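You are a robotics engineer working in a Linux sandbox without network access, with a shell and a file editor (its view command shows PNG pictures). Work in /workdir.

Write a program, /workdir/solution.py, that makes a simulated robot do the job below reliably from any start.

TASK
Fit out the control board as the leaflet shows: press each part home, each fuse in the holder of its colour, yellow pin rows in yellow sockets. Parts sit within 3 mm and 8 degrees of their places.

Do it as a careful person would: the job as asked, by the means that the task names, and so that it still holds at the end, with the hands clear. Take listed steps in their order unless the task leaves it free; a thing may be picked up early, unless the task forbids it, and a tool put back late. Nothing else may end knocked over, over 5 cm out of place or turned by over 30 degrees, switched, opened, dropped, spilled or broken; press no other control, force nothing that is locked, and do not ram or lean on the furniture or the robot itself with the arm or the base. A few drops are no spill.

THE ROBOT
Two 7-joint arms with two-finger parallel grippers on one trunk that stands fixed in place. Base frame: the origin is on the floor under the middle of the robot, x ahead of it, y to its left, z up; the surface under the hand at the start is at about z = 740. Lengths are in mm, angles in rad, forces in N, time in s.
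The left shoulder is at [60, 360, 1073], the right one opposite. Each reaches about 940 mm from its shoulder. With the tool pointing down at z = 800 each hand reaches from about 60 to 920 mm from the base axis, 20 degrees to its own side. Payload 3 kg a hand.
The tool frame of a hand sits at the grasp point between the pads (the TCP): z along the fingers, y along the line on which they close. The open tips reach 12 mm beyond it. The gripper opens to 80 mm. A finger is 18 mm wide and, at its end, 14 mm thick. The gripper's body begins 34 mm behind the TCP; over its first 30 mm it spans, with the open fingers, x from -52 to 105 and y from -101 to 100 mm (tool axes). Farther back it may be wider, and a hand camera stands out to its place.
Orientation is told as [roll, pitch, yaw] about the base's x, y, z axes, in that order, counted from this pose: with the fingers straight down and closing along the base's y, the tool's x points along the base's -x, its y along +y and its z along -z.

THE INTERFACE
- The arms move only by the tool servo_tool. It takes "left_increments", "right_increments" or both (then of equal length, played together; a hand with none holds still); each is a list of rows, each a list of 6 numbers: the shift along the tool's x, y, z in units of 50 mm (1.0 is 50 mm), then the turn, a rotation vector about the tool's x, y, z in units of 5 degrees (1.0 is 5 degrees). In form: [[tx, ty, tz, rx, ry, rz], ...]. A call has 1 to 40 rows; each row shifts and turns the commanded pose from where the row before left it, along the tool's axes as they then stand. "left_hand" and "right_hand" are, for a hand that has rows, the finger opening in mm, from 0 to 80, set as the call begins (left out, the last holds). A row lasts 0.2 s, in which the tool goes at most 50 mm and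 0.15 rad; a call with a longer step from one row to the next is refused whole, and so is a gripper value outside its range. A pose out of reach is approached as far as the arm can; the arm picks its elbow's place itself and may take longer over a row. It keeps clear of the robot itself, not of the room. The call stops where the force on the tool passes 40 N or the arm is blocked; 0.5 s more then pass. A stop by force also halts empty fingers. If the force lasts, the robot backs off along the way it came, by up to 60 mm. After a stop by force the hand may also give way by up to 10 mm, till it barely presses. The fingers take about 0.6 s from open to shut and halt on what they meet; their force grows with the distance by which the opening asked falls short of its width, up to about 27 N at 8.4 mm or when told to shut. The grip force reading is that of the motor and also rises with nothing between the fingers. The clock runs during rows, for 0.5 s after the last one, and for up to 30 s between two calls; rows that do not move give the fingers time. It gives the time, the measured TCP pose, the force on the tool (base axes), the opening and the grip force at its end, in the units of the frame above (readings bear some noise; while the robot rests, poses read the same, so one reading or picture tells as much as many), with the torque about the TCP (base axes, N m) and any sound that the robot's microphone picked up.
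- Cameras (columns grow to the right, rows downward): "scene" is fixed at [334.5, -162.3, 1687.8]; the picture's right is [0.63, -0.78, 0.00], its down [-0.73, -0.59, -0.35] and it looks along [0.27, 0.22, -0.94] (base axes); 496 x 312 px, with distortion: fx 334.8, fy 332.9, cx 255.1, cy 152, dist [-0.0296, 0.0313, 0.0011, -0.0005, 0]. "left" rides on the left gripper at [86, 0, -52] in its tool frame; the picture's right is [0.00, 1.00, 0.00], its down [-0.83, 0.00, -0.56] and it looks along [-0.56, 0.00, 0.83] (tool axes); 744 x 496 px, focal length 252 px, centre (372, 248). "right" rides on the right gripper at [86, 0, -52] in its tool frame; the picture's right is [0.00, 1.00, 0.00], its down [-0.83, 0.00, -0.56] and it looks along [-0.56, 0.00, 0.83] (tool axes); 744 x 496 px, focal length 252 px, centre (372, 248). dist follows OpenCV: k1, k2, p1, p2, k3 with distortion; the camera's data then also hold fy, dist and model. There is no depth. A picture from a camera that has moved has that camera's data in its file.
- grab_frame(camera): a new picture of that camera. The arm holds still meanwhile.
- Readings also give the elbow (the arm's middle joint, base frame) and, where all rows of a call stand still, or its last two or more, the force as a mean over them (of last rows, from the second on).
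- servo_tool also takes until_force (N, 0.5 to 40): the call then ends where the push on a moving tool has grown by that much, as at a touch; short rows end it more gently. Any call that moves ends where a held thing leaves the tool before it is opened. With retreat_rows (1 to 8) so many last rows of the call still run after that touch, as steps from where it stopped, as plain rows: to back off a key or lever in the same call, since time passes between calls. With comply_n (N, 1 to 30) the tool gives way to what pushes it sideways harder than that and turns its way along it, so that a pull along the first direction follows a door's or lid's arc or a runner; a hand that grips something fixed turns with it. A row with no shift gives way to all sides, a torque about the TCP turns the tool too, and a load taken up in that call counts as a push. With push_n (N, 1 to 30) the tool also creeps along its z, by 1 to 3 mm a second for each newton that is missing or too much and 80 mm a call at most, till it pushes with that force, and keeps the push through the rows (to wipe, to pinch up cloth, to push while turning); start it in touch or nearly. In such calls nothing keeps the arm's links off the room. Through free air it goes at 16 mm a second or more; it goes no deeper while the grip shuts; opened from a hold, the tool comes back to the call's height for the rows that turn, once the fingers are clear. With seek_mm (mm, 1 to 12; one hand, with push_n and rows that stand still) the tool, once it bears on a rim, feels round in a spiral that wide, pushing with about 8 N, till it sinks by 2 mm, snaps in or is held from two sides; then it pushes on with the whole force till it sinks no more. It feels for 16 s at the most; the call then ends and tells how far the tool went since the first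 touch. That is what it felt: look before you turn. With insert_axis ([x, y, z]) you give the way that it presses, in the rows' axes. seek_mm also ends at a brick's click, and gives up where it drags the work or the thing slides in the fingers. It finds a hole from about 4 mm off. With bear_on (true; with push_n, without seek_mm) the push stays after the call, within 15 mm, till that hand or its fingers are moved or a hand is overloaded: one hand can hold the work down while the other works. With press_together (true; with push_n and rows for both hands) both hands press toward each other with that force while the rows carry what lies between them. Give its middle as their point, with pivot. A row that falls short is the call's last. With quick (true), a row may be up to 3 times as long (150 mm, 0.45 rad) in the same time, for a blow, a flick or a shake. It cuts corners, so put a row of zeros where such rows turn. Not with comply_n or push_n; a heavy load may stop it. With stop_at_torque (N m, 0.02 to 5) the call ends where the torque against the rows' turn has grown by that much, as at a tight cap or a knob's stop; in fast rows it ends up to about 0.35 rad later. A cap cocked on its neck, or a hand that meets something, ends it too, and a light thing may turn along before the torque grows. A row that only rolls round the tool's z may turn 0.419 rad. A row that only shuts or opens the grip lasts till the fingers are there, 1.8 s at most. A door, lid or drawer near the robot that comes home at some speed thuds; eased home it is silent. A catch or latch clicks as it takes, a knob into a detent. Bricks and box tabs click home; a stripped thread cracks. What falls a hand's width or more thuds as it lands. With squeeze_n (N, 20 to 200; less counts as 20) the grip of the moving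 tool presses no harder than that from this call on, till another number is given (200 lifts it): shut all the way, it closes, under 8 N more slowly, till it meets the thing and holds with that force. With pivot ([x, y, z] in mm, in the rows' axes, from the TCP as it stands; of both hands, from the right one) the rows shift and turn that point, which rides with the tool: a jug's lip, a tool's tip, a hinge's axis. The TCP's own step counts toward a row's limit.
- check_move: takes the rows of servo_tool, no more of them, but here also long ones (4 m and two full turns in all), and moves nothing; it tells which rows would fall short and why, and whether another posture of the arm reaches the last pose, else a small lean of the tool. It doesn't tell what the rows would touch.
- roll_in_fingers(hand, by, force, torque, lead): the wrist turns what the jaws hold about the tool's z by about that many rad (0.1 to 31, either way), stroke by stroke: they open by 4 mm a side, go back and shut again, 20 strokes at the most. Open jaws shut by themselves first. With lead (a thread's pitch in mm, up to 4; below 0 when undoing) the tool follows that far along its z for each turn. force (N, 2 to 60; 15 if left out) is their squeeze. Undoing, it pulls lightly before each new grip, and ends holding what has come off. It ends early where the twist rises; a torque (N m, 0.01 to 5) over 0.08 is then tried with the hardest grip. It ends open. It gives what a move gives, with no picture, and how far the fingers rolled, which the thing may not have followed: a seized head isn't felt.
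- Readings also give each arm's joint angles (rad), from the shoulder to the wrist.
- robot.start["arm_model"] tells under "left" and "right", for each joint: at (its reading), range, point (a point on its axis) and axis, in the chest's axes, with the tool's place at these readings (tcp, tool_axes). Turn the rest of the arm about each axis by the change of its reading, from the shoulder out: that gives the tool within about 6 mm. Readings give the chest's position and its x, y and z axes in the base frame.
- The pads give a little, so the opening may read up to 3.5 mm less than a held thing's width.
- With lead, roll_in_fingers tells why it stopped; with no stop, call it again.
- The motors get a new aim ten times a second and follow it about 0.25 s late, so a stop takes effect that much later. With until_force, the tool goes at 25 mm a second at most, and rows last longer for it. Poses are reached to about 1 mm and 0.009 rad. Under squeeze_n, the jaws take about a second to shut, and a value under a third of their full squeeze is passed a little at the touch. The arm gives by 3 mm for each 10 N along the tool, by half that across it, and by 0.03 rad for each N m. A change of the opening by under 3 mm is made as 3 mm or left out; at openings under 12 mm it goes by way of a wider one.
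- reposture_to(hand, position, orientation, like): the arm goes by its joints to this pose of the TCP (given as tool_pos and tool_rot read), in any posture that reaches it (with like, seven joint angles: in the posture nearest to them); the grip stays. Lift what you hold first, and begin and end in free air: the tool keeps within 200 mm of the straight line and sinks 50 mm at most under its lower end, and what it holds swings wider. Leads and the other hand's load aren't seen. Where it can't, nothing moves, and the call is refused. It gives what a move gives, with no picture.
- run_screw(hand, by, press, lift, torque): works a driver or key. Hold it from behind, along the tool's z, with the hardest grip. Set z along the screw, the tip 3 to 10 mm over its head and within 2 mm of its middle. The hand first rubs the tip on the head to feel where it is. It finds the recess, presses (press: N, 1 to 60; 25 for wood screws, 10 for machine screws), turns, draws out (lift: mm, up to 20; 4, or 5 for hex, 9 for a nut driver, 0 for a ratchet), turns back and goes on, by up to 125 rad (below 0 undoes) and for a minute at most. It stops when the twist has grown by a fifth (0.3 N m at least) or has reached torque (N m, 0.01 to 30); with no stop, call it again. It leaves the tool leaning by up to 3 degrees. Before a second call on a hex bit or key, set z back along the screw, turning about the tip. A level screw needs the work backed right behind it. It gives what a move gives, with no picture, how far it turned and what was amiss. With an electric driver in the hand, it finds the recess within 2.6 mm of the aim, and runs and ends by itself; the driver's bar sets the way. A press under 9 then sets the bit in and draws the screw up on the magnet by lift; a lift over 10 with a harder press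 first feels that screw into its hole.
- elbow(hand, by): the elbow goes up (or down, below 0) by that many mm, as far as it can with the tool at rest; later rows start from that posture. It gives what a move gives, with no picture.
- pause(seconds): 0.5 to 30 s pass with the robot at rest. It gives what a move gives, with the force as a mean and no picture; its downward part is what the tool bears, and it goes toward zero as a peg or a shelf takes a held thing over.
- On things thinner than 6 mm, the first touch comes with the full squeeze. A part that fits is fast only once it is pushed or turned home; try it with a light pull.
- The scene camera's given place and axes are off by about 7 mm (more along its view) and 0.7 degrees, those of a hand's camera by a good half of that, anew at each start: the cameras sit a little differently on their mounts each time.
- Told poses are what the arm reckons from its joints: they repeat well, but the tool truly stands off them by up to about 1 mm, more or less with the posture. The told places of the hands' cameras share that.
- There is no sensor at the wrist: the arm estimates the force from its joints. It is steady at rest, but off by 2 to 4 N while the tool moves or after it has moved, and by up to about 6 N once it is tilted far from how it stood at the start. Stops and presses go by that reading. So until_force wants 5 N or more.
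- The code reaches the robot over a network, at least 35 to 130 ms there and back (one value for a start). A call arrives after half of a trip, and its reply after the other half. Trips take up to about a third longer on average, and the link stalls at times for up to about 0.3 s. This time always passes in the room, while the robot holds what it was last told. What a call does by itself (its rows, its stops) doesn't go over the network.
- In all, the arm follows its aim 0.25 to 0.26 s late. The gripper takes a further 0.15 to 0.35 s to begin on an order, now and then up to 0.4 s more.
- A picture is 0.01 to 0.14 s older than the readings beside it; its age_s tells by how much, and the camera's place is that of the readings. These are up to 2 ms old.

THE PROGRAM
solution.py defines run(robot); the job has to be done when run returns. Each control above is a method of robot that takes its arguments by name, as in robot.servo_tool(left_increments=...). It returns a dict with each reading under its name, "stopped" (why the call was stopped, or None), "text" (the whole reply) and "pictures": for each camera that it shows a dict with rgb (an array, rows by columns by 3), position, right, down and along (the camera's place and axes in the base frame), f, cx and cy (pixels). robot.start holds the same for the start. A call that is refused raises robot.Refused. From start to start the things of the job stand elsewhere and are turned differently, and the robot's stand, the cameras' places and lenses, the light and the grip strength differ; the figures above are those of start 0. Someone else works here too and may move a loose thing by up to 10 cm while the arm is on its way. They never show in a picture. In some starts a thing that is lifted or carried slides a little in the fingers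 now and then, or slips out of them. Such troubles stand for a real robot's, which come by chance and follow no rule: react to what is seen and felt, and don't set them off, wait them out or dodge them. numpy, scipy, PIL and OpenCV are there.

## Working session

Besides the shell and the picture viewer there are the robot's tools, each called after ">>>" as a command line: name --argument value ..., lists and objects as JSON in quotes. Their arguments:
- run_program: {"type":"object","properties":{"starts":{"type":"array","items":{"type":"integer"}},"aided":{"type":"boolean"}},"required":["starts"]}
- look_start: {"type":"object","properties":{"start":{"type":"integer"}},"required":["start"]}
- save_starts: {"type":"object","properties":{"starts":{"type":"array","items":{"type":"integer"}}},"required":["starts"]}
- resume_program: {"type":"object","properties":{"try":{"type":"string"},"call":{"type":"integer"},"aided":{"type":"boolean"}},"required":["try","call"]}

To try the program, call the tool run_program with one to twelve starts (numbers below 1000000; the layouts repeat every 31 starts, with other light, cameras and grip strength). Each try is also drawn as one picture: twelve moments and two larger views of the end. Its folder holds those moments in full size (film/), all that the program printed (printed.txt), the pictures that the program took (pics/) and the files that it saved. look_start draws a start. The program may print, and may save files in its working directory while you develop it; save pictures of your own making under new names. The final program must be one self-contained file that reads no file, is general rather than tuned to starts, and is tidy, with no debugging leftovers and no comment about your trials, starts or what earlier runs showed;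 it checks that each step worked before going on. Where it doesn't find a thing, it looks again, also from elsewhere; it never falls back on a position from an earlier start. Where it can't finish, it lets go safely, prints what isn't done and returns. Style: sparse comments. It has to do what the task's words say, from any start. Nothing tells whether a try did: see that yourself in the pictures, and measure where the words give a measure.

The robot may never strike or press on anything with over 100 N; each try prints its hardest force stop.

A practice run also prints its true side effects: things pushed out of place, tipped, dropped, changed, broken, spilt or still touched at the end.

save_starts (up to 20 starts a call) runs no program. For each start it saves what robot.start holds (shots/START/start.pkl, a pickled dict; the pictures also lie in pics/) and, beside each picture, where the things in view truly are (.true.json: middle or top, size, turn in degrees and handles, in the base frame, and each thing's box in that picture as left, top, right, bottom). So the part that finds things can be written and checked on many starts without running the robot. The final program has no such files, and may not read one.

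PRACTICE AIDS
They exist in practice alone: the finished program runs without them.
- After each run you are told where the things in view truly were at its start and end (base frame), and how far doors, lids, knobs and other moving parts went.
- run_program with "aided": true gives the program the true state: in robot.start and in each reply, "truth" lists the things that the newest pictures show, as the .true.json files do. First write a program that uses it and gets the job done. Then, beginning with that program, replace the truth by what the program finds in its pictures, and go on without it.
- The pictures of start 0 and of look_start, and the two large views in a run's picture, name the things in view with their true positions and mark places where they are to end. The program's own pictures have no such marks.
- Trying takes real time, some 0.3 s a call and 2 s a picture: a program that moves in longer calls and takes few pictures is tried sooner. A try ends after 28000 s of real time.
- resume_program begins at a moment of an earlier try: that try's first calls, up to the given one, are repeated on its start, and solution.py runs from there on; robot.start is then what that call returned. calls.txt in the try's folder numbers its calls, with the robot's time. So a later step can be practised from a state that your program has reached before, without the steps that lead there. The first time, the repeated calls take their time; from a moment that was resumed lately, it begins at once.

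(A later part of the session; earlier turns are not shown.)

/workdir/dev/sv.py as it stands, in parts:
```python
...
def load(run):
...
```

>>> run_program --starts '[237965,96162,671028,477000,33332,148560,870524,314885,735900,33882]' --aided false

```text
start 237965: the program ran to its end; ended at 1648 s after 958 calls; force stops 0; side effects: none; picture: runs/059_start237965/film.png
truly, at the start (base frame, mm): stepper driver middle [709.0, 62.0, 761.0], turned 55.0 degrees; stepper driver middle [636.0, 137.0, 761.0], turned -141.0 degrees; stepper driver middle [742.0, 175.0, 747.0], turned 3.0 degrees; stepper driver middle [755.0, 232.0, 747.0], turned -3.0 degrees; radio module middle [744.0, -41.0, 747.0], turned 34.0 degrees; display module middle [639.0, 106.0, 762.0], turned 21.0 degrees; red blade fuse middle [646.0, -175.0, 756.0], turned 44.0 degrees; blue blade fuse middle [601.0, -253.0, 756.0], turned 51.0 degrees; heater relay middle [468.0, -285.0, 748.0], turned 62.0 degrees; terminal plug middle [500.0, -43.0, 760.0], turned 140.0 degrees; terminal plug middle [591.0, -292.0, 760.0], turned -55.0 degrees; terminal plug middle [451.0, -125.0, 746.0], turned -2.0 degrees; control board middle [605.0, -40.0, 765.0], turned -90.0 degrees; control kit board middle [605.0, -40.0, 753.0], turned -90.0 degrees; teal t-shirt middle [592.0, -533.0, 784.0], its own corners (two of the hem, then the upper outer ends) [[600.0, -627.0, 743.0], [573.0, -523.0, 742.0], [721.0, -614.0, 752.0], [533.0, -602.0, 741.0]], the middle of its top edge [625.0, -423.0, 745.0], 12% lying open
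truly, at the end (base frame, mm): stepper driver middle [637.0, 21.0, 779.0], turned -90.0 degrees; stepper driver middle [637.0, -66.0, 779.0], turned -90.0 degrees; stepper driver middle [636.0, -37.0, 779.0], turned -90.0 degrees; stepper driver middle [637.0, -8.0, 779.0], turned -90.0 degrees; radio module middle [635.0, -99.0, 775.0], turned -90.0 degrees; display module middle [583.0, -93.0, 776.0], turned -90.0 degrees; red blade fuse middle [602.0, -18.0, 779.0], turned 90.0 degrees; blue blade fuse middle [602.0, -52.0, 779.0], turned 90.0 degrees; heater relay middle [602.0, 19.0, 785.0], turned -90.0 degrees; terminal plug middle [567.0, -6.0, 778.0], turned -90.0 degrees; terminal plug middle [566.0, -35.0, 778.0], turned -90.0 degrees; terminal plug middle [567.0, 23.0, 778.0], turned -90.0 degrees; teal t-shirt middle [592.0, -533.0, 784.0], its own corners (two of the hem, then the upper outer ends) [[600.0, -627.0, 743.0], [573.0, -523.0, 742.0], [721.0, -614.0, 752.0], [533.0, -602.0, 741.0]], the middle of its top edge [625.0, -423.0, 745.0], 12% lying open; control board middle [605.0, -39.0, 765.0], turned -90.0 degrees; control kit board middle [605.0, -40.0, 753.0], turned -90.0 degrees
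All parts are pressed home.

start 96162: the program ran to its end; ended at 1596 s after 1040 calls; force stops 0; side effects: none; picture: runs/059_start96162/film.png
truly, at the start (base frame, mm): stepper driver middle [733.0, 238.0, 750.0], turned 35.0 degrees; stepper driver middle [711.0, -17.0, 761.0], turned -130.0 degrees; stepper driver middle [741.0, 278.0, 747.0], turned 27.0 degrees; stepper driver middle [700.0, 106.0, 761.0], turned -142.0 degrees; radio module middle [683.0, 392.0, 747.0], turned -38.0 degrees; display module middle [646.0, 199.0, 762.0], turned 84.0 degrees; red blade fuse middle [724.0, -58.0, 742.0], turned 121.0 degrees; blue blade fuse middle [541.0, -142.0, 756.0], turned 109.0 degrees; heater relay middle [574.0, -186.0, 762.0], turned 134.0 degrees; terminal plug middle [658.0, -234.0, 746.0], turned 108.0 degrees; terminal plug middle [496.0, 189.0, 760.0], turned -176.0 degrees; terminal plug middle [510.0, -237.0, 746.0], turned 33.0 degrees; teal t-shirt middle [592.0, -433.0, 784.0], its own corners (two of the hem, then the upper outer ends) [[601.0, -527.0, 743.0], [573.0, -423.0, 742.0], [721.0, -514.0, 752.0], [533.0, -502.0, 741.0]], the middle of its top edge [625.0, -323.0, 745.0], 12% lying open; control board middle [605.0, 60.0, 765.0], turned -90.0 degrees; control kit board middle [605.0, 60.0, 753.0], turned -90.0 degrees; controller leaflet middle [891.0, 83.0, 873.0], turned -90.0 degrees
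truly, at the end (base frame, mm): stepper driver middle [636.0, 33.0, 779.0], turned -90.0 degrees; stepper driver middle [636.0, 120.0, 779.0], turned -90.0 degrees; stepper driver middle [636.0, 91.0, 779.0], turned -90.0 degrees; stepper driver middle [636.0, 62.0, 779.0], turned -90.0 degrees; radio module middle [634.0, 0.0, 775.0], turned -89.0 degrees; display module middle [582.0, 7.0, 776.0], turned -90.0 degrees; red blade fuse middle [601.0, 81.0, 779.0], turned 90.0 degrees; blue blade fuse middle [601.0, 48.0, 779.0], turned 90.0 degrees; heater relay middle [601.0, 119.0, 785.0], turned -90.0 degrees; terminal plug middle [566.0, 65.0, 778.0], turned -90.0 degrees; terminal plug middle [566.0, 93.0, 778.0], turned -90.0 degrees; terminal plug middle [566.0, 122.0, 778.0], turned -90.0 degrees; teal t-shirt middle [592.0, -433.0, 784.0], its own corners (two of the hem, then the upper outer ends) [[601.0, -527.0, 743.0], [573.0, -423.0, 742.0], [721.0, -514.0, 752.0], [533.0, -502.0, 741.0]], the middle of its top edge [625.0, -323.0, 745.0], 12% lying open; control board middle [604.0, 60.0, 765.0], turned -90.0 degrees; control kit board middle [605.0, 60.0, 753.0], turned -90.0 degrees
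the driver has to be found anew at [701. 107. 761.]
the plug slipped out at [ 700. -221.  819.]
All parts are pressed home.

start 671028: the program ran to its end; ended at 1644 s after 965 calls; force stops 0; side effects: none; picture: runs/059_start671028/film.png
truly, at the start (base frame, mm): stepper driver middle [744.0, 181.0, 761.0], turned -77.0 degrees; stepper driver middle [760.0, 137.0, 761.0], turned 153.0 degrees; stepper driver middle [648.0, 220.0, 761.0], turned 157.0 degrees; stepper driver middle [678.0, 329.0, 747.0], turned -97.0 degrees; radio module middle [754.0, 43.0, 761.0], turned 103.0 degrees; display module middle [763.0, 251.0, 754.0], turned 8.0 degrees; red blade fuse middle [791.0, 89.0, 742.0], turned 74.0 degrees; blue blade fuse middle [653.0, -194.0, 756.0], turned 152.0 degrees; heater relay middle [725.0, -274.0, 748.0], turned -66.0 degrees; terminal plug middle [694.0, -269.0, 752.0], turned -17.0 degrees; terminal plug middle [673.0, -305.0, 746.0], turned -37.0 degrees; terminal plug middle [748.0, -231.0, 760.0], turned 66.0 degrees; control board middle [655.0, 10.0, 765.0], turned -90.0 degrees; control kit board middle [655.0, 10.0, 753.0], turned -90.0 degrees; teal t-shirt middle [642.0, -483.0, 784.0], its own corners (two of the hem, then the upper outer ends) [[650.0, -577.0, 743.0], [623.0, -473.0, 742.0], [771.0, -564.0, 752.0], [583.0, -552.0, 741.0]], the middle of its top edge [675.0, -373.0, 745.0], 12% lying open; controller leaflet middle [937.0, 78.0, 873.0], turned -90.0 degrees
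truly, at the end (base frame, mm): stepper driver middle [686.0, 12.0, 779.0], turned -90.0 degrees; stepper driver middle [686.0, 41.0, 779.0], turned -90.0 degrees; stepper driver middle [686.0, -17.0, 779.0], turned -90.0 degrees; stepper driver middle [686.0, 70.0, 779.0], turned -90.0 degrees; radio module middle [684.0, -50.0, 775.0], turned -89.0 degrees; display module middle [632.0, -44.0, 776.0], turned -90.0 degrees; red blade fuse middle [651.0, 31.0, 779.0], turned 90.0 degrees; blue blade fuse middle [651.0, -2.0, 779.0], turned 90.0 degrees; heater relay middle [651.0, 68.0, 785.0], turned -90.0 degrees; terminal plug middle [616.0, 14.0, 778.0], turned -90.0 degrees; terminal plug middle [616.0, 43.0, 778.0], turned -90.0 degrees; terminal plug middle [616.0, 72.0, 778.0], turned -90.0 degrees; teal t-shirt middle [642.0, -483.0, 784.0], its own corners (two of the hem, then the upper outer ends) [[650.0, -577.0, 743.0], [623.0, -473.0, 742.0], [771.0, -564.0, 752.0], [583.0, -552.0, 741.0]], the middle of its top edge [675.0, -373.0, 745.0], 12% lying open
All parts are pressed home.

start 477000: the program ran to its end; ended at 2285 s after 1326 calls; force stops 1, the hardest at 40 N; side effects: none; picture: runs/059_start477000/film.png
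truly, at the start (base frame, mm): stepper driver middle [713.0, 263.0, 761.0], turned -44.0 degrees; stepper driver middle [838.0, 34.0, 750.0], turned -2.0 degrees; stepper driver middle [855.0, 273.0, 747.0], turned 59.0 degrees; stepper driver middle [727.0, 223.0, 761.0], turned -174.0 degrees; radio module middle [775.0, 259.0, 763.0], turned 173.0 degrees; display module middle [805.0, 16.0, 761.0], turned 80.0 degrees; red blade fuse middle [833.0, -144.0, 742.0], turned -170.0 degrees; blue blade fuse middle [651.0, -192.0, 756.0], turned 5.0 degrees; heater relay middle [598.0, 73.0, 762.0], turned -149.0 degrees; terminal plug middle [765.0, -227.0, 760.0], turned 135.0 degrees; terminal plug middle [743.0, -283.0, 746.0], turned 159.0 degrees; terminal plug middle [597.0, -109.0, 760.0], turned 154.0 degrees; teal t-shirt middle [692.0, -483.0, 784.0], its own corners (two of the hem, then the upper outer ends) [[701.0, -577.0, 743.0], [673.0, -473.0, 742.0], [821.0, -564.0, 752.0], [633.0, -552.0, 741.0]], the middle of its top edge [725.0, -373.0, 745.0], 12% lying open; control board middle [705.0, 10.0, 765.0], turned -90.0 degrees; control kit board middle [705.0, 10.0, 753.0], turned -90.0 degrees
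truly, at the end (base frame, mm): stepper driver middle [736.0, 41.0, 779.0], turned -90.0 degrees; stepper driver middle [736.0, -17.0, 780.0], turned -89.0 degrees; stepper driver middle [736.0, 12.0, 779.0], turned -90.0 degrees; stepper driver middle [736.0, 70.0, 779.0], turned -90.0 degrees; radio module middle [734.0, -50.0, 775.0], turned -90.0 degrees; display module middle [682.0, -44.0, 776.0], turned -90.0 degrees; red blade fuse middle [701.0, 31.0, 779.0], turned 90.0 degrees; blue blade fuse middle [701.0, -2.0, 779.0], turned -90.0 degrees; heater relay middle [701.0, 68.0, 785.0], turned -90.0 degrees; terminal plug middle [666.0, 72.0, 778.0], turned -90.0 degrees; terminal plug middle [666.0, 14.0, 778.0], turned -90.0 degrees; terminal plug middle [665.0, 43.0, 779.0], turned -90.0 degrees; teal t-shirt middle [693.0, -483.0, 784.0], its own corners (two of the hem, then the upper outer ends) [[701.0, -577.0, 743.0], [673.0, -473.0, 742.0], [821.0, -564.0, 752.0], [633.0, -552.0, 741.0]], the middle of its top edge [725.0, -373.0, 745.0], 12% lying open
the driver slipped out at [501.  53. 833.]
the part has shifted between the pads
the driver slipped out at [736.  71. 814.]
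the driver slipped out at [549. -39. 780.]
the driver has to be found anew at [839.  46. 749.]
the red fuse slipped out at [523. -61. 814.]
the blue fuse slipped out at [573.  27. 829.]
All parts are pressed home.

start 33332: the program ran to its end; ended at 6333 s after 3819 calls; force stops 1, the hardest at 40 N; side effects: cb relay on the floor; picture: runs/059_start33332/film.png
truly, at the start (base frame, mm): stepper driver middle [866.0, 61.0, 750.0], turned 74.0 degrees; stepper driver middle [789.0, 108.0, 761.0], turned 155.0 degrees; stepper driver middle [790.0, 288.0, 761.0], turned -90.0 degrees; stepper driver middle [750.0, 225.0, 761.0], turned 121.0 degrees; radio module middle [865.0, 298.0, 747.0], turned 92.0 degrees; display module middle [763.0, -70.0, 762.0], turned -135.0 degrees; red blade fuse middle [831.0, 224.0, 742.0], turned 7.0 degrees; blue blade fuse middle [698.0, -218.0, 742.0], turned -2.0 degrees; heater relay middle [762.0, -238.0, 751.0], turned 155.0 degrees; terminal plug middle [726.0, -176.0, 760.0], turned 143.0 degrees; terminal plug middle [615.0, -82.0, 760.0], turned -118.0 degrees; terminal plug middle [575.0, -35.0, 751.0], turned -75.0 degrees; control board middle [705.0, 60.0, 765.0], turned -90.0 degrees; teal t-shirt middle [692.0, -433.0, 784.0], its own corners (two of the hem, then the upper outer ends) [[701.0, -527.0, 743.0], [673.0, -423.0, 742.0], [821.0, -514.0, 752.0], [633.0, -502.0, 741.0]], the middle of its top edge [725.0, -323.0, 745.0], 12% lying open; control kit board middle [705.0, 60.0, 753.0], turned -90.0 degrees
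truly, at the end (base frame, mm): stepper driver middle [735.0, 90.0, 779.0], turned -90.0 degrees; stepper driver middle [735.0, 119.0, 779.0], turned -90.0 degrees; stepper driver middle [735.0, 61.0, 779.0], turned -90.0 degrees; stepper driver middle [735.0, 32.0, 780.0], turned -89.0 degrees; radio module middle [733.0, -1.0, 775.0], turned -90.0 degrees; display module middle [681.0, 5.0, 776.0], turned -90.0 degrees; red blade fuse middle [700.0, 80.0, 779.0], turned 90.0 degrees; blue blade fuse middle [700.0, 47.0, 779.0], turned 90.0 degrees; heater relay middle [227.0, 266.0, 8.0], turned -150.0 degrees; terminal plug middle [665.0, 121.0, 778.0], turned -89.0 degrees; terminal plug middle [665.0, 92.0, 778.0], turned -89.0 degrees; terminal plug middle [665.0, 63.0, 778.0], turned -90.0 degrees; teal t-shirt middle [692.0, -433.0, 784.0], its own corners (two of the hem, then the upper outer ends) [[701.0, -527.0, 743.0], [673.0, -423.0, 742.0], [821.0, -514.0, 752.0], [633.0, -502.0, 741.0]], the middle of its top edge [725.0, -323.0, 745.0], 12% lying open
the other hand cannot take the part
the driver slipped out at [518.  28. 855.]
the driver slipped out at [480. -44. 847.]
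the driver has to be found anew at [790. 288. 761.]
the driver has to be found anew at [790. 288. 761.]
the driver has to be found anew at [570.  15. 747.]
the relay slipped out at [490.  40. 858.]
Left for now: relay (seat 8)
the part has shifted between the pads
the display slipped out at [513. -11. 789.]
the display slipped out at [570. -55. 792.]
the display slipped out at [681.   5. 788.]
the plug has to be found anew at [575. -36. 751.]
Left for now: relay (seat 8)
Not done: relay (seat 8)

start 148560: the program ran to its end; ended at 1540 s after 979 calls; force stops 0; side effects: none; picture: runs/059_start148560/film.png
truly, at the start (base frame, mm): stepper driver middle [682.0, 215.0, 747.0], turned 164.0 degrees; stepper driver middle [646.0, 195.0, 750.0], turned 66.0 degrees; stepper driver middle [662.0, 117.0, 761.0], turned 50.0 degrees; stepper driver middle [744.0, 107.0, 751.0], turned 38.0 degrees; radio module middle [707.0, -68.0, 761.0], turned -33.0 degrees; display module middle [738.0, 13.0, 747.0], turned -14.0 degrees; red blade fuse middle [690.0, -242.0, 756.0], turned 47.0 degrees; blue blade fuse middle [669.0, -347.0, 756.0], turned -172.0 degrees; heater relay middle [509.0, -314.0, 762.0], turned 117.0 degrees; terminal plug middle [579.0, -315.0, 760.0], turned 52.0 degrees; terminal plug middle [500.0, -209.0, 760.0], turned -26.0 degrees; terminal plug middle [673.0, -388.0, 746.0], turned 102.0 degrees; control board middle [605.0, -90.0, 765.0], turned -90.0 degrees; control kit board middle [605.0, -90.0, 753.0], turned -90.0 degrees; teal t-shirt middle [592.0, -583.0, 784.0], its own corners (two of the hem, then the upper outer ends) [[601.0, -677.0, 743.0], [573.0, -573.0, 742.0], [721.0, -664.0, 752.0],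 [533.0, -652.0, 741.0]], the middle of its top edge [625.0, -473.0, 745.0], 12% lying open; controller leaflet middle [857.0, -40.0, 873.0], turned -89.0 degrees
truly, at the end (base frame, mm): stepper driver middle [636.0, -58.0, 779.0], turned -90.0 degrees; stepper driver middle [636.0, -87.0, 780.0], turned -90.0 degrees; stepper driver middle [636.0, -116.0, 779.0], turned -90.0 degrees; stepper driver middle [636.0, -29.0, 779.0], turned -90.0 degrees; radio module middle [634.0, -149.0, 775.0], turned -90.0 degrees; display module middle [582.0, -143.0, 776.0], turned -90.0 degrees; red blade fuse middle [601.0, -68.0, 779.0], turned 90.0 degrees; blue blade fuse middle [601.0, -101.0, 779.0], turned 90.0 degrees; heater relay middle [601.0, -31.0, 785.0], turned -90.0 degrees; terminal plug middle [566.0, -85.0, 778.0], turned -90.0 degrees; terminal plug middle [566.0, -27.0, 778.0], turned -89.0 degrees; terminal plug middle [566.0, -56.0, 778.0], turned -90.0 degrees; teal t-shirt middle [592.0, -583.0, 784.0], its own corners (two of the hem, then the upper outer ends) [[601.0, -677.0, 743.0], [573.0, -573.0, 742.0], [721.0, -664.0, 752.0], [533.0, -652.0, 741.0]], the middle of its top edge [625.0, -473.0, 745.0], 12% lying open; control board middle [604.0, -89.0, 765.0], turned -90.0 degrees; control kit board middle [604.0, -89.0, 753.0], turned -90.0 degrees
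the driver has to be found anew at [744. 107. 751.]
the driver has to be found anew at [662. 117. 761.]
the radio has to be found anew at [706. -68. 761.]
All parts are pressed home.

start 870524: the program ran to its end; ended at 1730 s after 1091 calls; force stops 0; side effects: none; picture: runs/059_start870524/film.png
truly, at the start (base frame, mm): stepper driver middle [735.0, 145.0, 747.0], turned 85.0 degrees; stepper driver middle [758.0, 69.0, 750.0], turned -13.0 degrees; stepper driver middle [627.0, 212.0, 761.0], turned -93.0 degrees; stepper driver middle [756.0, 175.0, 747.0], turned -54.0 degrees; radio module middle [742.0, 226.0, 747.0], turned -2.0 degrees; display module middle [600.0, 95.0, 765.0], turned -90.0 degrees; red blade fuse middle [727.0, 0.0, 742.0], turned 71.0 degrees; blue blade fuse middle [503.0, -188.0, 756.0], turned 73.0 degrees; heater relay middle [594.0, -160.0, 762.0], turned -79.0 degrees; terminal plug middle [509.0, -4.0, 760.0], turned -21.0 degrees; terminal plug middle [693.0, -308.0, 760.0], turned -99.0 degrees; terminal plug middle [576.0, -208.0, 760.0], turned 38.0 degrees; control board middle [605.0, -40.0, 765.0], turned -90.0 degrees; control kit board middle [605.0, -40.0, 753.0], turned -90.0 degrees; controller leaflet middle [900.0, -53.0, 873.0], turned -87.0 degrees; teal t-shirt middle [592.0, -533.0, 784.0], its own corners (two of the hem, then the upper outer ends) [[600.0, -627.0, 743.0], [573.0, -523.0, 742.0], [721.0, -614.0, 752.0], [533.0, -602.0, 741.0]], the middle of its top edge [625.0, -423.0, 745.0], 12% lying open
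truly, at the end (base frame, mm): stepper driver middle [637.0, -67.0, 779.0], turned -90.0 degrees; stepper driver middle [636.0, -38.0, 779.0], turned -90.0 degrees; stepper driver middle [637.0, 20.0, 779.0], turned -90.0 degrees; stepper driver middle [637.0, -9.0, 779.0], turned -90.0 degrees; radio module middle [635.0, -100.0, 775.0], turned -90.0 degrees; display module middle [583.0, -94.0, 776.0], turned -90.0 degrees; red blade fuse middle [602.0, -19.0, 779.0], turned 90.0 degrees; blue blade fuse middle [602.0, -52.0, 779.0], turned 90.0 degrees; heater relay middle [602.0, 18.0, 785.0], turned -90.0 degrees; terminal plug middle [567.0, 22.0, 778.0], turned -90.0 degrees; terminal plug middle [567.0, -7.0, 778.0], turned -90.0 degrees; terminal plug middle [567.0, -36.0, 778.0], turned -90.0 degrees; teal t-shirt middle [592.0, -533.0, 784.0], its own corners (two of the hem, then the upper outer ends) [[600.0, -627.0, 743.0], [573.0, -523.0, 742.0], [721.0, -614.0, 752.0], [533.0, -602.0, 741.0]], the middle of its top edge [625.0, -423.0, 745.0], 12% lying open; control board middle [605.0, -40.0, 765.0], turned -90.0 degrees; control kit board middle [605.0, -40.0, 753.0], turned -90.0 degrees
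the driver has to be found anew at [626. 211. 761.]
the driver has to be found anew at [735. 145. 747.]
the plug slipped out at [470. -23. 873.]
All parts are pressed home.

start 314885: the program ran to its end; ended at 2011 s after 1068 calls; force stops 0; side effects: none; picture: runs/059_start314885/film.png
truly, at the start (base frame, mm): stepper driver middle [730.0, 20.0, 750.0], turned -2.0 degrees; stepper driver middle [715.0, 142.0, 758.0], turned 0.0 degrees; stepper driver middle [613.0, 214.0, 761.0], turned 27.0 degrees; stepper driver middle [618.0, -109.0, 761.0], turned 100.0 degrees; radio module middle [638.0, 150.0, 761.0], turned -177.0 degrees; display module middle [739.0, 207.0, 747.0], turned 81.0 degrees; red blade fuse middle [687.0, -88.0, 756.0], turned 97.0 degrees; blue blade fuse middle [562.0, -151.0, 756.0], turned -12.0 degrees; heater relay middle [485.0, -229.0, 755.0], turned 134.0 degrees; terminal plug middle [529.0, 208.0, 760.0], turned -143.0 degrees; terminal plug middle [567.0, -237.0, 760.0], turned 65.0 degrees; terminal plug middle [518.0, 58.0, 760.0], turned 12.0 degrees; control board middle [605.0, 10.0, 765.0], turned -90.0 degrees; teal t-shirt middle [592.0, -483.0, 784.0], its own corners (two of the hem, then the upper outer ends) [[600.0, -577.0, 743.0], [573.0, -473.0, 742.0], [721.0, -564.0, 752.0], [533.0, -552.0, 741.0]], the middle of its top edge [625.0, -373.0, 745.0], 12% lying open; control kit board middle [605.0, 10.0, 753.0], turned -90.0 degrees; controller leaflet middle [855.0, 74.0, 873.0], turned -89.0 degrees
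truly, at the end (base frame, mm): stepper driver middle [636.0, -17.0, 779.0], turned -90.0 degrees; stepper driver middle [636.0, 41.0, 779.0], turned -90.0 degrees; stepper driver middle [636.0, 12.0, 779.0], turned -90.0 degrees; stepper driver middle [636.0, 70.0, 779.0], turned -90.0 degrees; radio module middle [634.0, -50.0, 775.0], turned -90.0 degrees; display module middle [582.0, -44.0, 776.0], turned -90.0 degrees; red blade fuse middle [601.0, 31.0, 779.0], turned 90.0 degrees; blue blade fuse middle [601.0, -2.0, 779.0], turned 90.0 degrees; heater relay middle [601.0, 68.0, 785.0], turned -90.0 degrees; terminal plug middle [566.0, 72.0, 778.0], turned -89.0 degrees; terminal plug middle [566.0, 43.0, 778.0], turned -90.0 degrees; terminal plug middle [566.0, 14.0, 778.0], turned -90.0 degrees; teal t-shirt middle [592.0, -483.0, 784.0], its own corners (two of the hem, then the upper outer ends) [[600.0, -577.0, 743.0], [573.0, -473.0, 742.0], [721.0, -564.0, 752.0], [533.0, -552.0, 741.0]], the middle of its top edge [625.0, -373.0, 745.0], 12% lying open; control board middle [604.0, 10.0, 765.0], turned -90.0 degrees; control kit board middle [604.0, 10.0, 753.0], turned -90.0 degrees
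the driver has to be found anew at [730.  20. 750.]
All parts are pressed home.

start 735900: the program ran to its end; ended at 1950 s after 1134 calls; force stops 0; side effects: none; picture: runs/059_start735900/film.png
truly, at the start (base frame, mm): stepper driver middle [692.0, 289.0, 747.0], turned -144.0 degrees; stepper driver middle [752.0, 296.0, 747.0], turned 111.0 degrees; stepper driver middle [752.0, 20.0, 761.0], turned 49.0 degrees; stepper driver middle [739.0, -70.0, 761.0], turned 164.0 degrees; radio module middle [780.0, 125.0, 747.0], turned -96.0 degrees; display module middle [674.0, 147.0, 763.0], turned 80.0 degrees; red blade fuse middle [796.0, -109.0, 742.0], turned 126.0 degrees; blue blade fuse middle [551.0, -322.0, 742.0], turned -179.0 degrees; heater relay middle [623.0, -329.0, 748.0], turned -41.0 degrees; terminal plug middle [609.0, 82.0, 760.0], turned -156.0 degrees; terminal plug middle [700.0, -251.0, 760.0], turned 82.0 degrees; terminal plug middle [727.0, -207.0, 760.0], turned 26.0 degrees; control board middle [655.0, -40.0, 765.0], turned -90.0 degrees; control kit board middle [655.0, -40.0, 753.0], turned -90.0 degrees; teal t-shirt middle [642.0, -533.0, 784.0], its own corners (two of the hem, then the upper outer ends) [[650.0, -627.0, 743.0], [623.0, -523.0, 742.0], [771.0, -614.0, 752.0], [583.0, -602.0, 741.0]], the middle of its top edge [675.0, -423.0, 745.0], 12% lying open; controller leaflet middle [917.0, -130.0, 873.0], turned -83.0 degrees
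truly, at the end (base frame, mm): stepper driver middle [690.0, -66.0, 779.0], turned -90.0 degrees; stepper driver middle [690.0, -8.0, 779.0], turned -91.0 degrees; stepper driver middle [690.0, -37.0, 779.0], turned -91.0 degrees; stepper driver middle [691.0, 21.0, 779.0], turned -90.0 degrees; radio module middle [687.0, -99.0, 775.0], turned -91.0 degrees; display module middle [636.0, -93.0, 776.0], turned -90.0 degrees; red blade fuse middle [655.0, -18.0, 779.0], turned -91.0 degrees; blue blade fuse middle [655.0, -51.0, 779.0], turned 89.0 degrees; heater relay middle [656.0, 19.0, 785.0], turned -91.0 degrees; terminal plug middle [620.0, -35.0, 778.0], turned -90.0 degrees; terminal plug middle [621.0, 24.0, 778.0], turned -90.0 degrees; terminal plug middle [621.0, -5.0, 778.0], turned -91.0 degrees; teal t-shirt middle [642.0, -533.0, 784.0], its own corners (two of the hem, then the upper outer ends) [[650.0, -627.0, 743.0], [623.0, -523.0, 742.0], [771.0, -614.0, 752.0], [583.0, -602.0, 741.0]], the middle of its top edge [675.0, -423.0, 745.0], 12% lying open; control board middle [658.0, -39.0, 765.0], turned -91.0 degrees; control kit board middle [659.0, -39.0, 753.0], turned -91.0 degrees
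the relay has to be found anew at [ 623. -329.  748.]
it is not plain how the part is held
the relay slipped out at [442.   7. 793.]
the right hand was stopped: stopped (right hand): the held thing left the tool; the commanded pose is now the measured one
All parts are pressed home.

start 33882: the program ran to its end; ended at 1786 s after 1073 calls; force stops 1, the hardest at 40 N; side effects: none; picture: runs/059_start33882/film.png
truly, at the start (base frame, mm): stepper driver middle [753.0, 240.0, 761.0], turned 113.0 degrees; stepper driver middle [676.0, 216.0, 761.0], turned -46.0 degrees; stepper driver middle [791.0, 9.0, 747.0], turned -115.0 degrees; stepper driver middle [753.0, 100.0, 761.0], turned -7.0 degrees; radio module middle [800.0, -127.0, 747.0], turned -1.0 degrees; display module middle [759.0, -32.0, 761.0], turned -102.0 degrees; red blade fuse middle [686.0, -112.0, 756.0], turned -173.0 degrees; blue blade fuse middle [705.0, -271.0, 742.0], turned 73.0 degrees; heater relay middle [542.0, -312.0, 748.0], turned 69.0 degrees; terminal plug middle [759.0, -192.0, 760.0], turned 48.0 degrees; terminal plug middle [569.0, -92.0, 760.0], turned -56.0 degrees; terminal plug middle [654.0, -206.0, 760.0], turned 20.0 degrees; teal t-shirt middle [642.0, -483.0, 784.0], its own corners (two of the hem, then the upper outer ends) [[651.0, -577.0, 743.0], [623.0, -473.0, 742.0], [771.0, -564.0, 752.0], [583.0, -552.0, 741.0]], the middle of its top edge [675.0, -373.0, 745.0], 12% lying open; control board middle [655.0, 10.0, 765.0], turned -90.0 degrees; control kit board middle [655.0, 10.0, 753.0], turned -90.0 degrees
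truly, at the end (base frame, mm): stepper driver middle [687.0, 70.0, 779.0], turned -90.0 degrees; stepper driver middle [687.0, 12.0, 779.0], turned -90.0 degrees; stepper driver middle [687.0, -17.0, 779.0], turned -90.0 degrees; stepper driver middle [687.0, 41.0, 779.0], turned -90.0 degrees; radio module middle [685.0, -50.0, 775.0], turned -90.0 degrees; display module middle [633.0, -44.0, 776.0], turned -90.0 degrees; red blade fuse middle [652.0, 31.0, 779.0], turned -90.0 degrees; blue blade fuse middle [652.0, -2.0, 779.0], turned 90.0 degrees; heater relay middle [652.0, 68.0, 785.0], turned -90.0 degrees; terminal plug middle [617.0, 43.0, 778.0], turned -90.0 degrees; terminal plug middle [617.0, 14.0, 778.0], turned -90.0 degrees; terminal plug middle [617.0, 72.0, 778.0], turned -90.0 degrees; teal t-shirt middle [642.0, -483.0, 784.0], its own corners (two of the hem, then the upper outer ends) [[651.0, -577.0, 743.0], [623.0, -473.0, 742.0], [771.0, -564.0, 752.0], [583.0, -552.0, 741.0]], the middle of its top edge [675.0, -373.0, 745.0], 12% lying open
the driver has to be found anew at [677. 217. 761.]
the driver has to be found anew at [793.  -3. 747.]
the driver has to be found anew at [787. -18. 747.]
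the driver has to be found anew at [781. -31. 747.]
the driver has to be found anew at [782. -35. 747.]
the driver has to be found anew at [782. -32. 747.]
All parts are pressed home.
```

```bash
cd /workdir; cmp solution.py final_059.py && echo same
python3 - <<'EOF'
import glob,json,numpy as np
d='/workdir/runs/059_start33332'
calls=[l.split() for l in open(d+'/calls.txt')]
g=[int(c[0]) for c in calls if c[3]=='grab_frame']
fs=sorted(glob.glob(d+'/pics/*.png'),key=lambda f:int(f.split('/')[-1].split('_')[0]))[3:]
print(len(g),len(fs))
for n,f in zip(g,fs):
    if 880<n<1120:print(n,f.split('_')[-1][0],np.round(json.load(open(f[:-3]+'json'))['position']).astype(int).tolist(),end='; ')
EOF
sed -n 40,200p src/50_cell.py
```

```text
same
601 601
888 l [558, 28, 795]; 889 r [501, -165, 914]; 900 r [513, -131, 938]; 901 l [470, 11, 933]; 908 r [700, -38, 889]; 920 r [699, -40, 887]; 929 r [783, -149, 839]; 941 r [512, -131, 937]; 942 l [470, 11, 932]; 950 r [571, -99, 841]; 951 l [529, 83, 935]; 961 l [513, 133, 937]; 962 r [468, -12, 931]; 968 r [626, 55, 894]; 972 r [453, 66, 950]; 975 r [456, 8, 949]; 979 r [533, 30, 869]; 982 r [536, -60, 869]; 985 r [590, 8, 879]; 989 r [514, -29, 839]; 993 r [693, -17, 839]; 997 r [681, -126, 868]; 1000 r [279, 70, 838]; 1003 r [283, 1, 838]; 1008 l [284, 113, 839]; 1011 l [285, 49, 840]; 1015 r [609, 25, 877]; 1018 r [611, -52, 877]; 1021 r [283, 19, 838]; 1024 r [286, -49, 838]; 1029 l [779, 173, 802]; 1032 l [741, 37, 853]; 1038 r [710, 4, 814]; 1041 r [756, -81, 814]; 1046 r [368, -211, 935]; 1049 r [370, -11, 936]; 1052 r [601, 44, 935]; 1055 r [587, -90, 935]; 1058 r [606, -197, 936]; 1061 r [706, -180, 904]; 1064 r [792, -44, 923]; 1067 r [685, 18, 875]; 1070 r [688, 40, 937]; 1075 l [375, 330, 936]; 1078 l [375, 130, 936]; 1081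 l [606, 75, 936]; 1084 l [592, 206, 936]; 1087 l [612, 316, 936]; 1090 l [712, 295, 906]; 1093 l [797, 163, 925]; 1096 l [706, 41, 877]; 1099 l [694, 76, 936]; 1105 r [593, 20, 856]; 1109 r [516, -30, 842]; 1113 r [638, -213, 814]; 1119 r [274, -156, 838];         if found.any():
            room = hand.chain.links(q[found]).gap(obstacles)
            cost[found] += np.where(room > 8, (30 - room) / 10, np.inf)
        best = cost.reshape(len(targets), -1).argmin(1) + np.arange(len(targets)) * len(seeds)
        return q[best], cost[best]

    def passable(self, hand, a, b, obstacles):
        share = np.linspace(0, 1, int(abs(b - a) @ (45, 45, 35, 35, 16, 16, 8)) + 3)[:, None]
        q = a + (b - a) * share
        path, room = hand.chain.forward(q)[0][:, :3, 3], self.room(hand, q, obstacles)
        stray = norm(path - path[0] - (path[-1] - path[0]) * share, axis=1).max()
        sag = min(path[0, 2], path[-1, 2]) - path[:, 2].min()
        tight = np.minimum(room[0] + 0.1 * norm(path - path[0], axis=1), room[-1] + 0.1 * norm(path - path[-1], axis=1))
        return stray < (90 if hand.held else 160) and sag < 40 and (room > np.minimum(tight - 1.5, SWING_ROOM)).all()

    def peril(self, at):
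        """How bad it would be if a part slipped out at some points: it may leave the table or land on the board."""
        high = np.maximum(at[..., 2] - TABLE, 0)
        beside = (abs(apply(inv(self.board), at)[..., :2]) - (80, 55)).max(-1)
        return (120 * np.exp(np.minimum(TABLE_EDGE - at[..., 0], 0) / (15 + 0.4 * high)) + high / 60
                + 8 * np.exp(-np.maximum(beside, 0) / (10 + 0.2 * high)))

    def waypoints(self, hand, goal, obstacles):
        shares = np.linspace(0, 1, 5 if hand.held else 4)[:, None]
        line = hand.joints + (goal - hand.joints) * shares
        tools = hand.chain.forward(line)[0]
        straight = tools[0, :3, 3] + (tools[-1, :3, 3] - tools[0, :3, 3]) * shares
        targets = [tools @ shift(z=-70)] + [shift(x, y * hand.side, z) @ tools for x, y, z in (
            (0, 0, 50), (-30, 0, 120), (-110, 0, 70), (0, 120, 40), (-100, 160, 140))]
        spots = [straight + (-20, 0, 60), (470, 230 * hand.side, TABLE + 240)]
        if hand.held:
            spots += [straight, straight + (0, 0, 30)]
            spots += [(self.board[0, 3] - 130, y * hand.side, TABLE + z) for y in (40, 170) for z in (90, 140)]
        targets += [list(map(placed, tools, np.broadcast_to(spot, straight.shape))) for spot in spots]
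        q, found = hand.chain.solve(np.concatenate(targets), np.tile(line, (len(targets), 1)))
        q = np.r_[q[found], line[1:-1]]
        return q[self.room(hand, q, obstacles) > SWING_ROOM]

    def leg_costs(self, hand, nodes):
        costs = 0.8 + 1.3 * abs(nodes[:, None] - nodes).max(2)
        if hand.held:
            share = np.linspace(0.1, 0.9, 4)[:, None]
            q = nodes[:, None, None] * (1 - share) + nodes[:, None] * share
            at = hand.chain.forward(q.reshape(-1, 7))[0][:, :3, 3].reshape(*q.shape[:3], 3)
            costs = (costs + norm(np.diff(at, axis=2), axis=3).sum(2) / 100) * (1 + self.peril(at).mean(2))
        return costs

    @staticmethod
    def follow(hand, target, posture):
        """Goes along one leg, with a part in short and so gentle stages; tells whether the arm accepted it."""
        way = posture - hand.joints
        path = hand.chain.forward(posture - way * np.linspace(0, 1, 9)[:, None])[0][:, :3, 3]
        stages = int(norm(np.diff(path, axis=0), axis=1).sum() / 130) + 1 if hand.held else 1
        for left in range(stages)[::-1]:
            q = posture - way * left / stages
            pose = hand.chain.forward(q)[0][0] if left else target
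            try:
                stopped = hand.swing(pose, q)
            except NoWay:
                if abs(q - hand.joints).max() > 0.5:
                    return False
                for step in hand.chain.forward(np.linspace(hand.joints, q, 4)[1:-1])[0]:
                    hand.move(step)
                stopped = hand.slide(pose)
            if stopped:
                raise Trouble(f"the {hand.name} hand was stopped: {stopped}")
        return True

    def travel(self, hand, target, posture=None):
        """Takes a hand through free air to a pose."""
        obstacles = self.surroundings(hand)
        if posture is None:
            (posture,), (cost,) = self.postures(hand, target[None], obstacles)
            if cost == np.inf:
                raise NoWay(f"the {hand.name} hand cannot reach {target[:3, 3].round()}")
        if hand.body(target).gap(obstacles) < 1:
            raise NoWay(f"the {hand.name} hand has no room at {target[:3, 3].round()}")
        nodes = np.r_[[posture, hand.joints], self.waypoints(hand, posture, obstacles)]
        costs, sound, here = self.leg_costs(hand, nodes), set(), 1
        while here:
            before = shortest_path(costs, indices=0, return_predecessors=True)[1]
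            if before[here] < 0:
                raise NoWay(f"the {hand.name} hand finds no way to {target[:3, 3].round()}")
            a, b = here, before[here]
            while a and ((a, b) in sound or self.passable(hand, nodes[a], nodes[b], obstacles)):
                sound.add((a, b))
                a, b = b, before[b]
            if not a:
                a, b = here, before[here]
                if self.follow(hand, hand.chain.forward(nodes[b])[0][0] if b else target, nodes[b]):
                    here = b
                else:
                    nodes[here], sound = hand.joints, set()
            costs[a, b] = costs[b, a] = 0

    def choose(self, hand, targets, costs=0.0, room=SWING_ROOM):
        """Goes to the best of some poses that is free; tells which, or None."""
        targets, obstacles = np.array(targets), self.surroundings(hand)
        costs = np.where(hand.body(targets).gap(obstacles) > room, costs, np.inf)
        free = np.argsort(costs, kind="stable")[:min(np.isfinite(costs).sum(), 60)]
        if len(free):
            q, effort = self.postures(hand, targets[free], obstacles)
            total = effort + costs[free]
            for k in np.argsort(total)[:min(np.isfinite(total).sum(), 3)]:
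                try:
                    self.travel(hand, targets[free[k]], q[k])
                    return free[k]
                except NoWay:
                    pass

    def above(self, hand, targets, costs):
        """The same, but stays as high above it as leaves the hand room."""
        for height in (35, 50, 70):
            n = self.choose(hand, shift(z=height) @ targets, costs)
            if n is not None:
                return n

    def park(self, hand):
        spots = np.array([(420, 340, 230), (380, 440, 260), (330, 300, 330)]) * (1, hand.side, 1) + (0, 0, TABLE)
        if norm(spots - hand.pose[:3, 3], axis=1).min() > 30:
            for spot in spots:
                poses = [shift(*spot) @ turn(z=yaw) @ DOWN for yaw in range(-120, 121, 30)]
                if self.choose(hand, poses, abs(np.arange(-4, 5)) * 0.1) is not None:
                    return
            raise NoWay(f"the {hand.name} hand cannot get out of the way")

    def clear_away(self, hand, at):
        """Parks a hand if it might be in the way of work at a spot."""
        if (hand.pose[1, 3] - at[1]) * hand.side < 330 or hand.pose[2, 3] < TABLE + 100:
            self.park(hand)
```

View /workdir/runs/059_start33332/film.png

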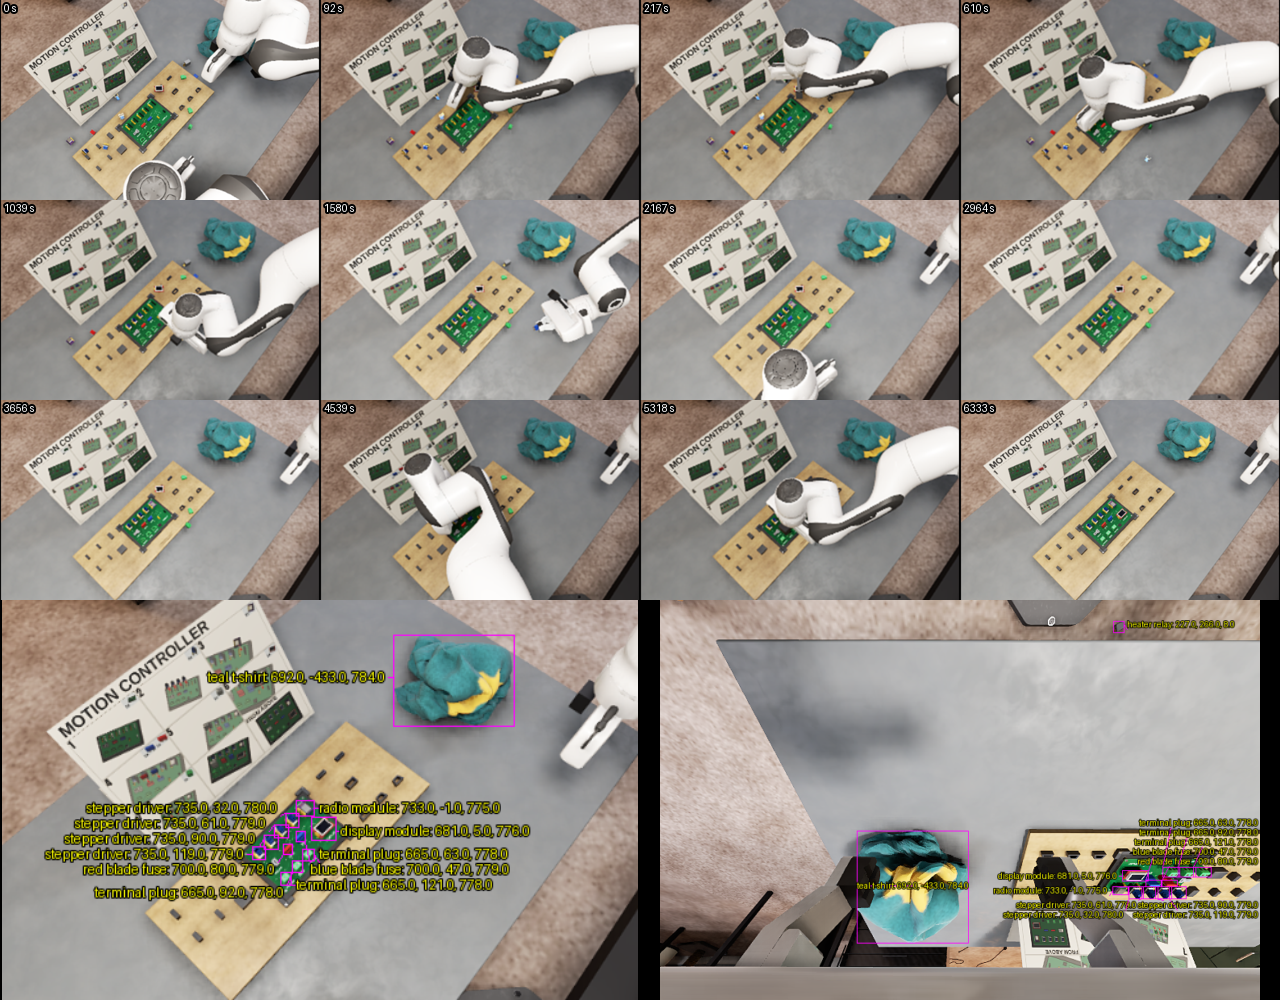

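```bash
cd /workdir && cmp solution.py final_059.py && echo identical && python3 -m py_compile solution.py && wc solution.py && grep -nE "open\(|imwrite|pickle|truth|np\.save|np\.load|\.save\(" solution.py; grep -n "^import\|^from" solution.py; grep -n "print(" solution.py; echo ---; grep -nE "#" solution.py | head -60; ls runs | tail -25
```

```text
identical
  2667  17216 137381 solution.py
2:from contextlib import suppress
3:from functools import cached_property
4:from itertools import product
6:import cv2
7:import numpy as np
8:from numpy.lib.stride_tricks import sliding_window_view
9:from scipy.ndimage import maximum_filter
10:from scipy.optimize import least_squares
11:from scipy.sparse.csgraph import shortest_path
12:from scipy.spatial import ConvexHull
13:from scipy.spatial.transform import Rotation
2625:                print(why)
2636:                print(why)
2651:                print(why)
2662:                    print(f"Left for now: {SEATS[k][0]} (seat {k + 1})")
2664:        print(why)
2667:    print("Not done: " + ", ".join(left) if left else "All parts are pressed home.")
---
36:# ---------------------------------------------------------------- geometry
112:# ---------------------------------------------------------------- shapes
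207:# ---------------------------------------------------------------- the things of the job
208:# A part's origin lies in the plane on which it seats, with its pins below; a socket's lies in its top.
289:# The seats in the leaflet's order, on the board whose origin is the middle of its top face.
317:# ---------------------------------------------------------------- fitting shapes to pictures
406:BODY_ROW = 440  # below this row a hand camera sees its own gripper
407:ECHO = 16  # neighbouring pixels err alike, so about this many count as one
552:        # Each step between two drawn samples is a bit of edge that moves with the nearer surface.
628:# ---------------------------------------------------------------- keeping clear
725:# ---------------------------------------------------------------- arms
791:GIVE = 0.3  # mm for each N along the tool
940:# ---------------------------------------------------------------- getting about
1109:# ---------------------------------------------------------------- the board and the cameras
1203:# ---------------------------------------------------------------- getting to know the bench
1321:# ---------------------------------------------------------------- ways to hold a part
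1460:# ---------------------------------------------------------------- finding the parts
1957:# ---------------------------------------------------------------- planning a part's way to its seat
1960:HEADERS = "driver", "radio", "display"  # their pins stick in a pad that presses on them
1961:ROCKING = {"radio": 8, "display": 2, "driver": 1}  # gripped across its pin rows, a part may tip when an end pin catches
2143:# ---------------------------------------------------------------- handling a part
2353:# ---------------------------------------------------------------- seating a part
2531:# ---------------------------------------------------------------- the job
056_start11697
056_start22254
056_start39550
056_start48479
056_start57807
056_start63633
056_start70386
056_start76680
056_start79167
056_start81291
057_start10
057_start16
057_start21
057_start9
058_start10
059_start148560
059_start237965
059_start314885
059_start33332
059_start33882
059_start477000
059_start671028
059_start735900
059_start870524
059_start96162
```

```bash
cd /workdir && for d in runs/059_*; do echo "== $d"; tail -n 3 $d/printed.txt; done
```

```text
== runs/059_start148560
the driver has to be found anew at [662. 117. 761.]
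the radio has to be found anew at [706. -68. 761.]
All parts are pressed home.
== runs/059_start237965
All parts are pressed home.
== runs/059_start314885
the driver has to be found anew at [730.  20. 750.]
All parts are pressed home.
== runs/059_start33332
the plug has to be found anew at [575. -36. 751.]
Left for now: relay (seat 8)
Not done: relay (seat 8)
== runs/059_start33882
the driver has to be found anew at [782. -35. 747.]
the driver has to be found anew at [782. -32. 747.]
All parts are pressed home.
== runs/059_start477000
the red fuse slipped out at [523. -61. 814.]
the blue fuse slipped out at [573.  27. 829.]
All parts are pressed home.
== runs/059_start671028
All parts are pressed home.
== runs/059_start735900
the relay slipped out at [442.   7. 793.]
the right hand was stopped: stopped (right hand): the held thing left the tool; the commanded pose is now the measured one
All parts are pressed home.
== runs/059_start870524
the driver has to be found anew at [735. 145. 747.]
the plug slipped out at [470. -23. 873.]
All parts are pressed home.
== runs/059_start96162
the driver has to be found anew at [701. 107. 761.]
the plug slipped out at [ 700. -221.  819.]
All parts are pressed home.
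```

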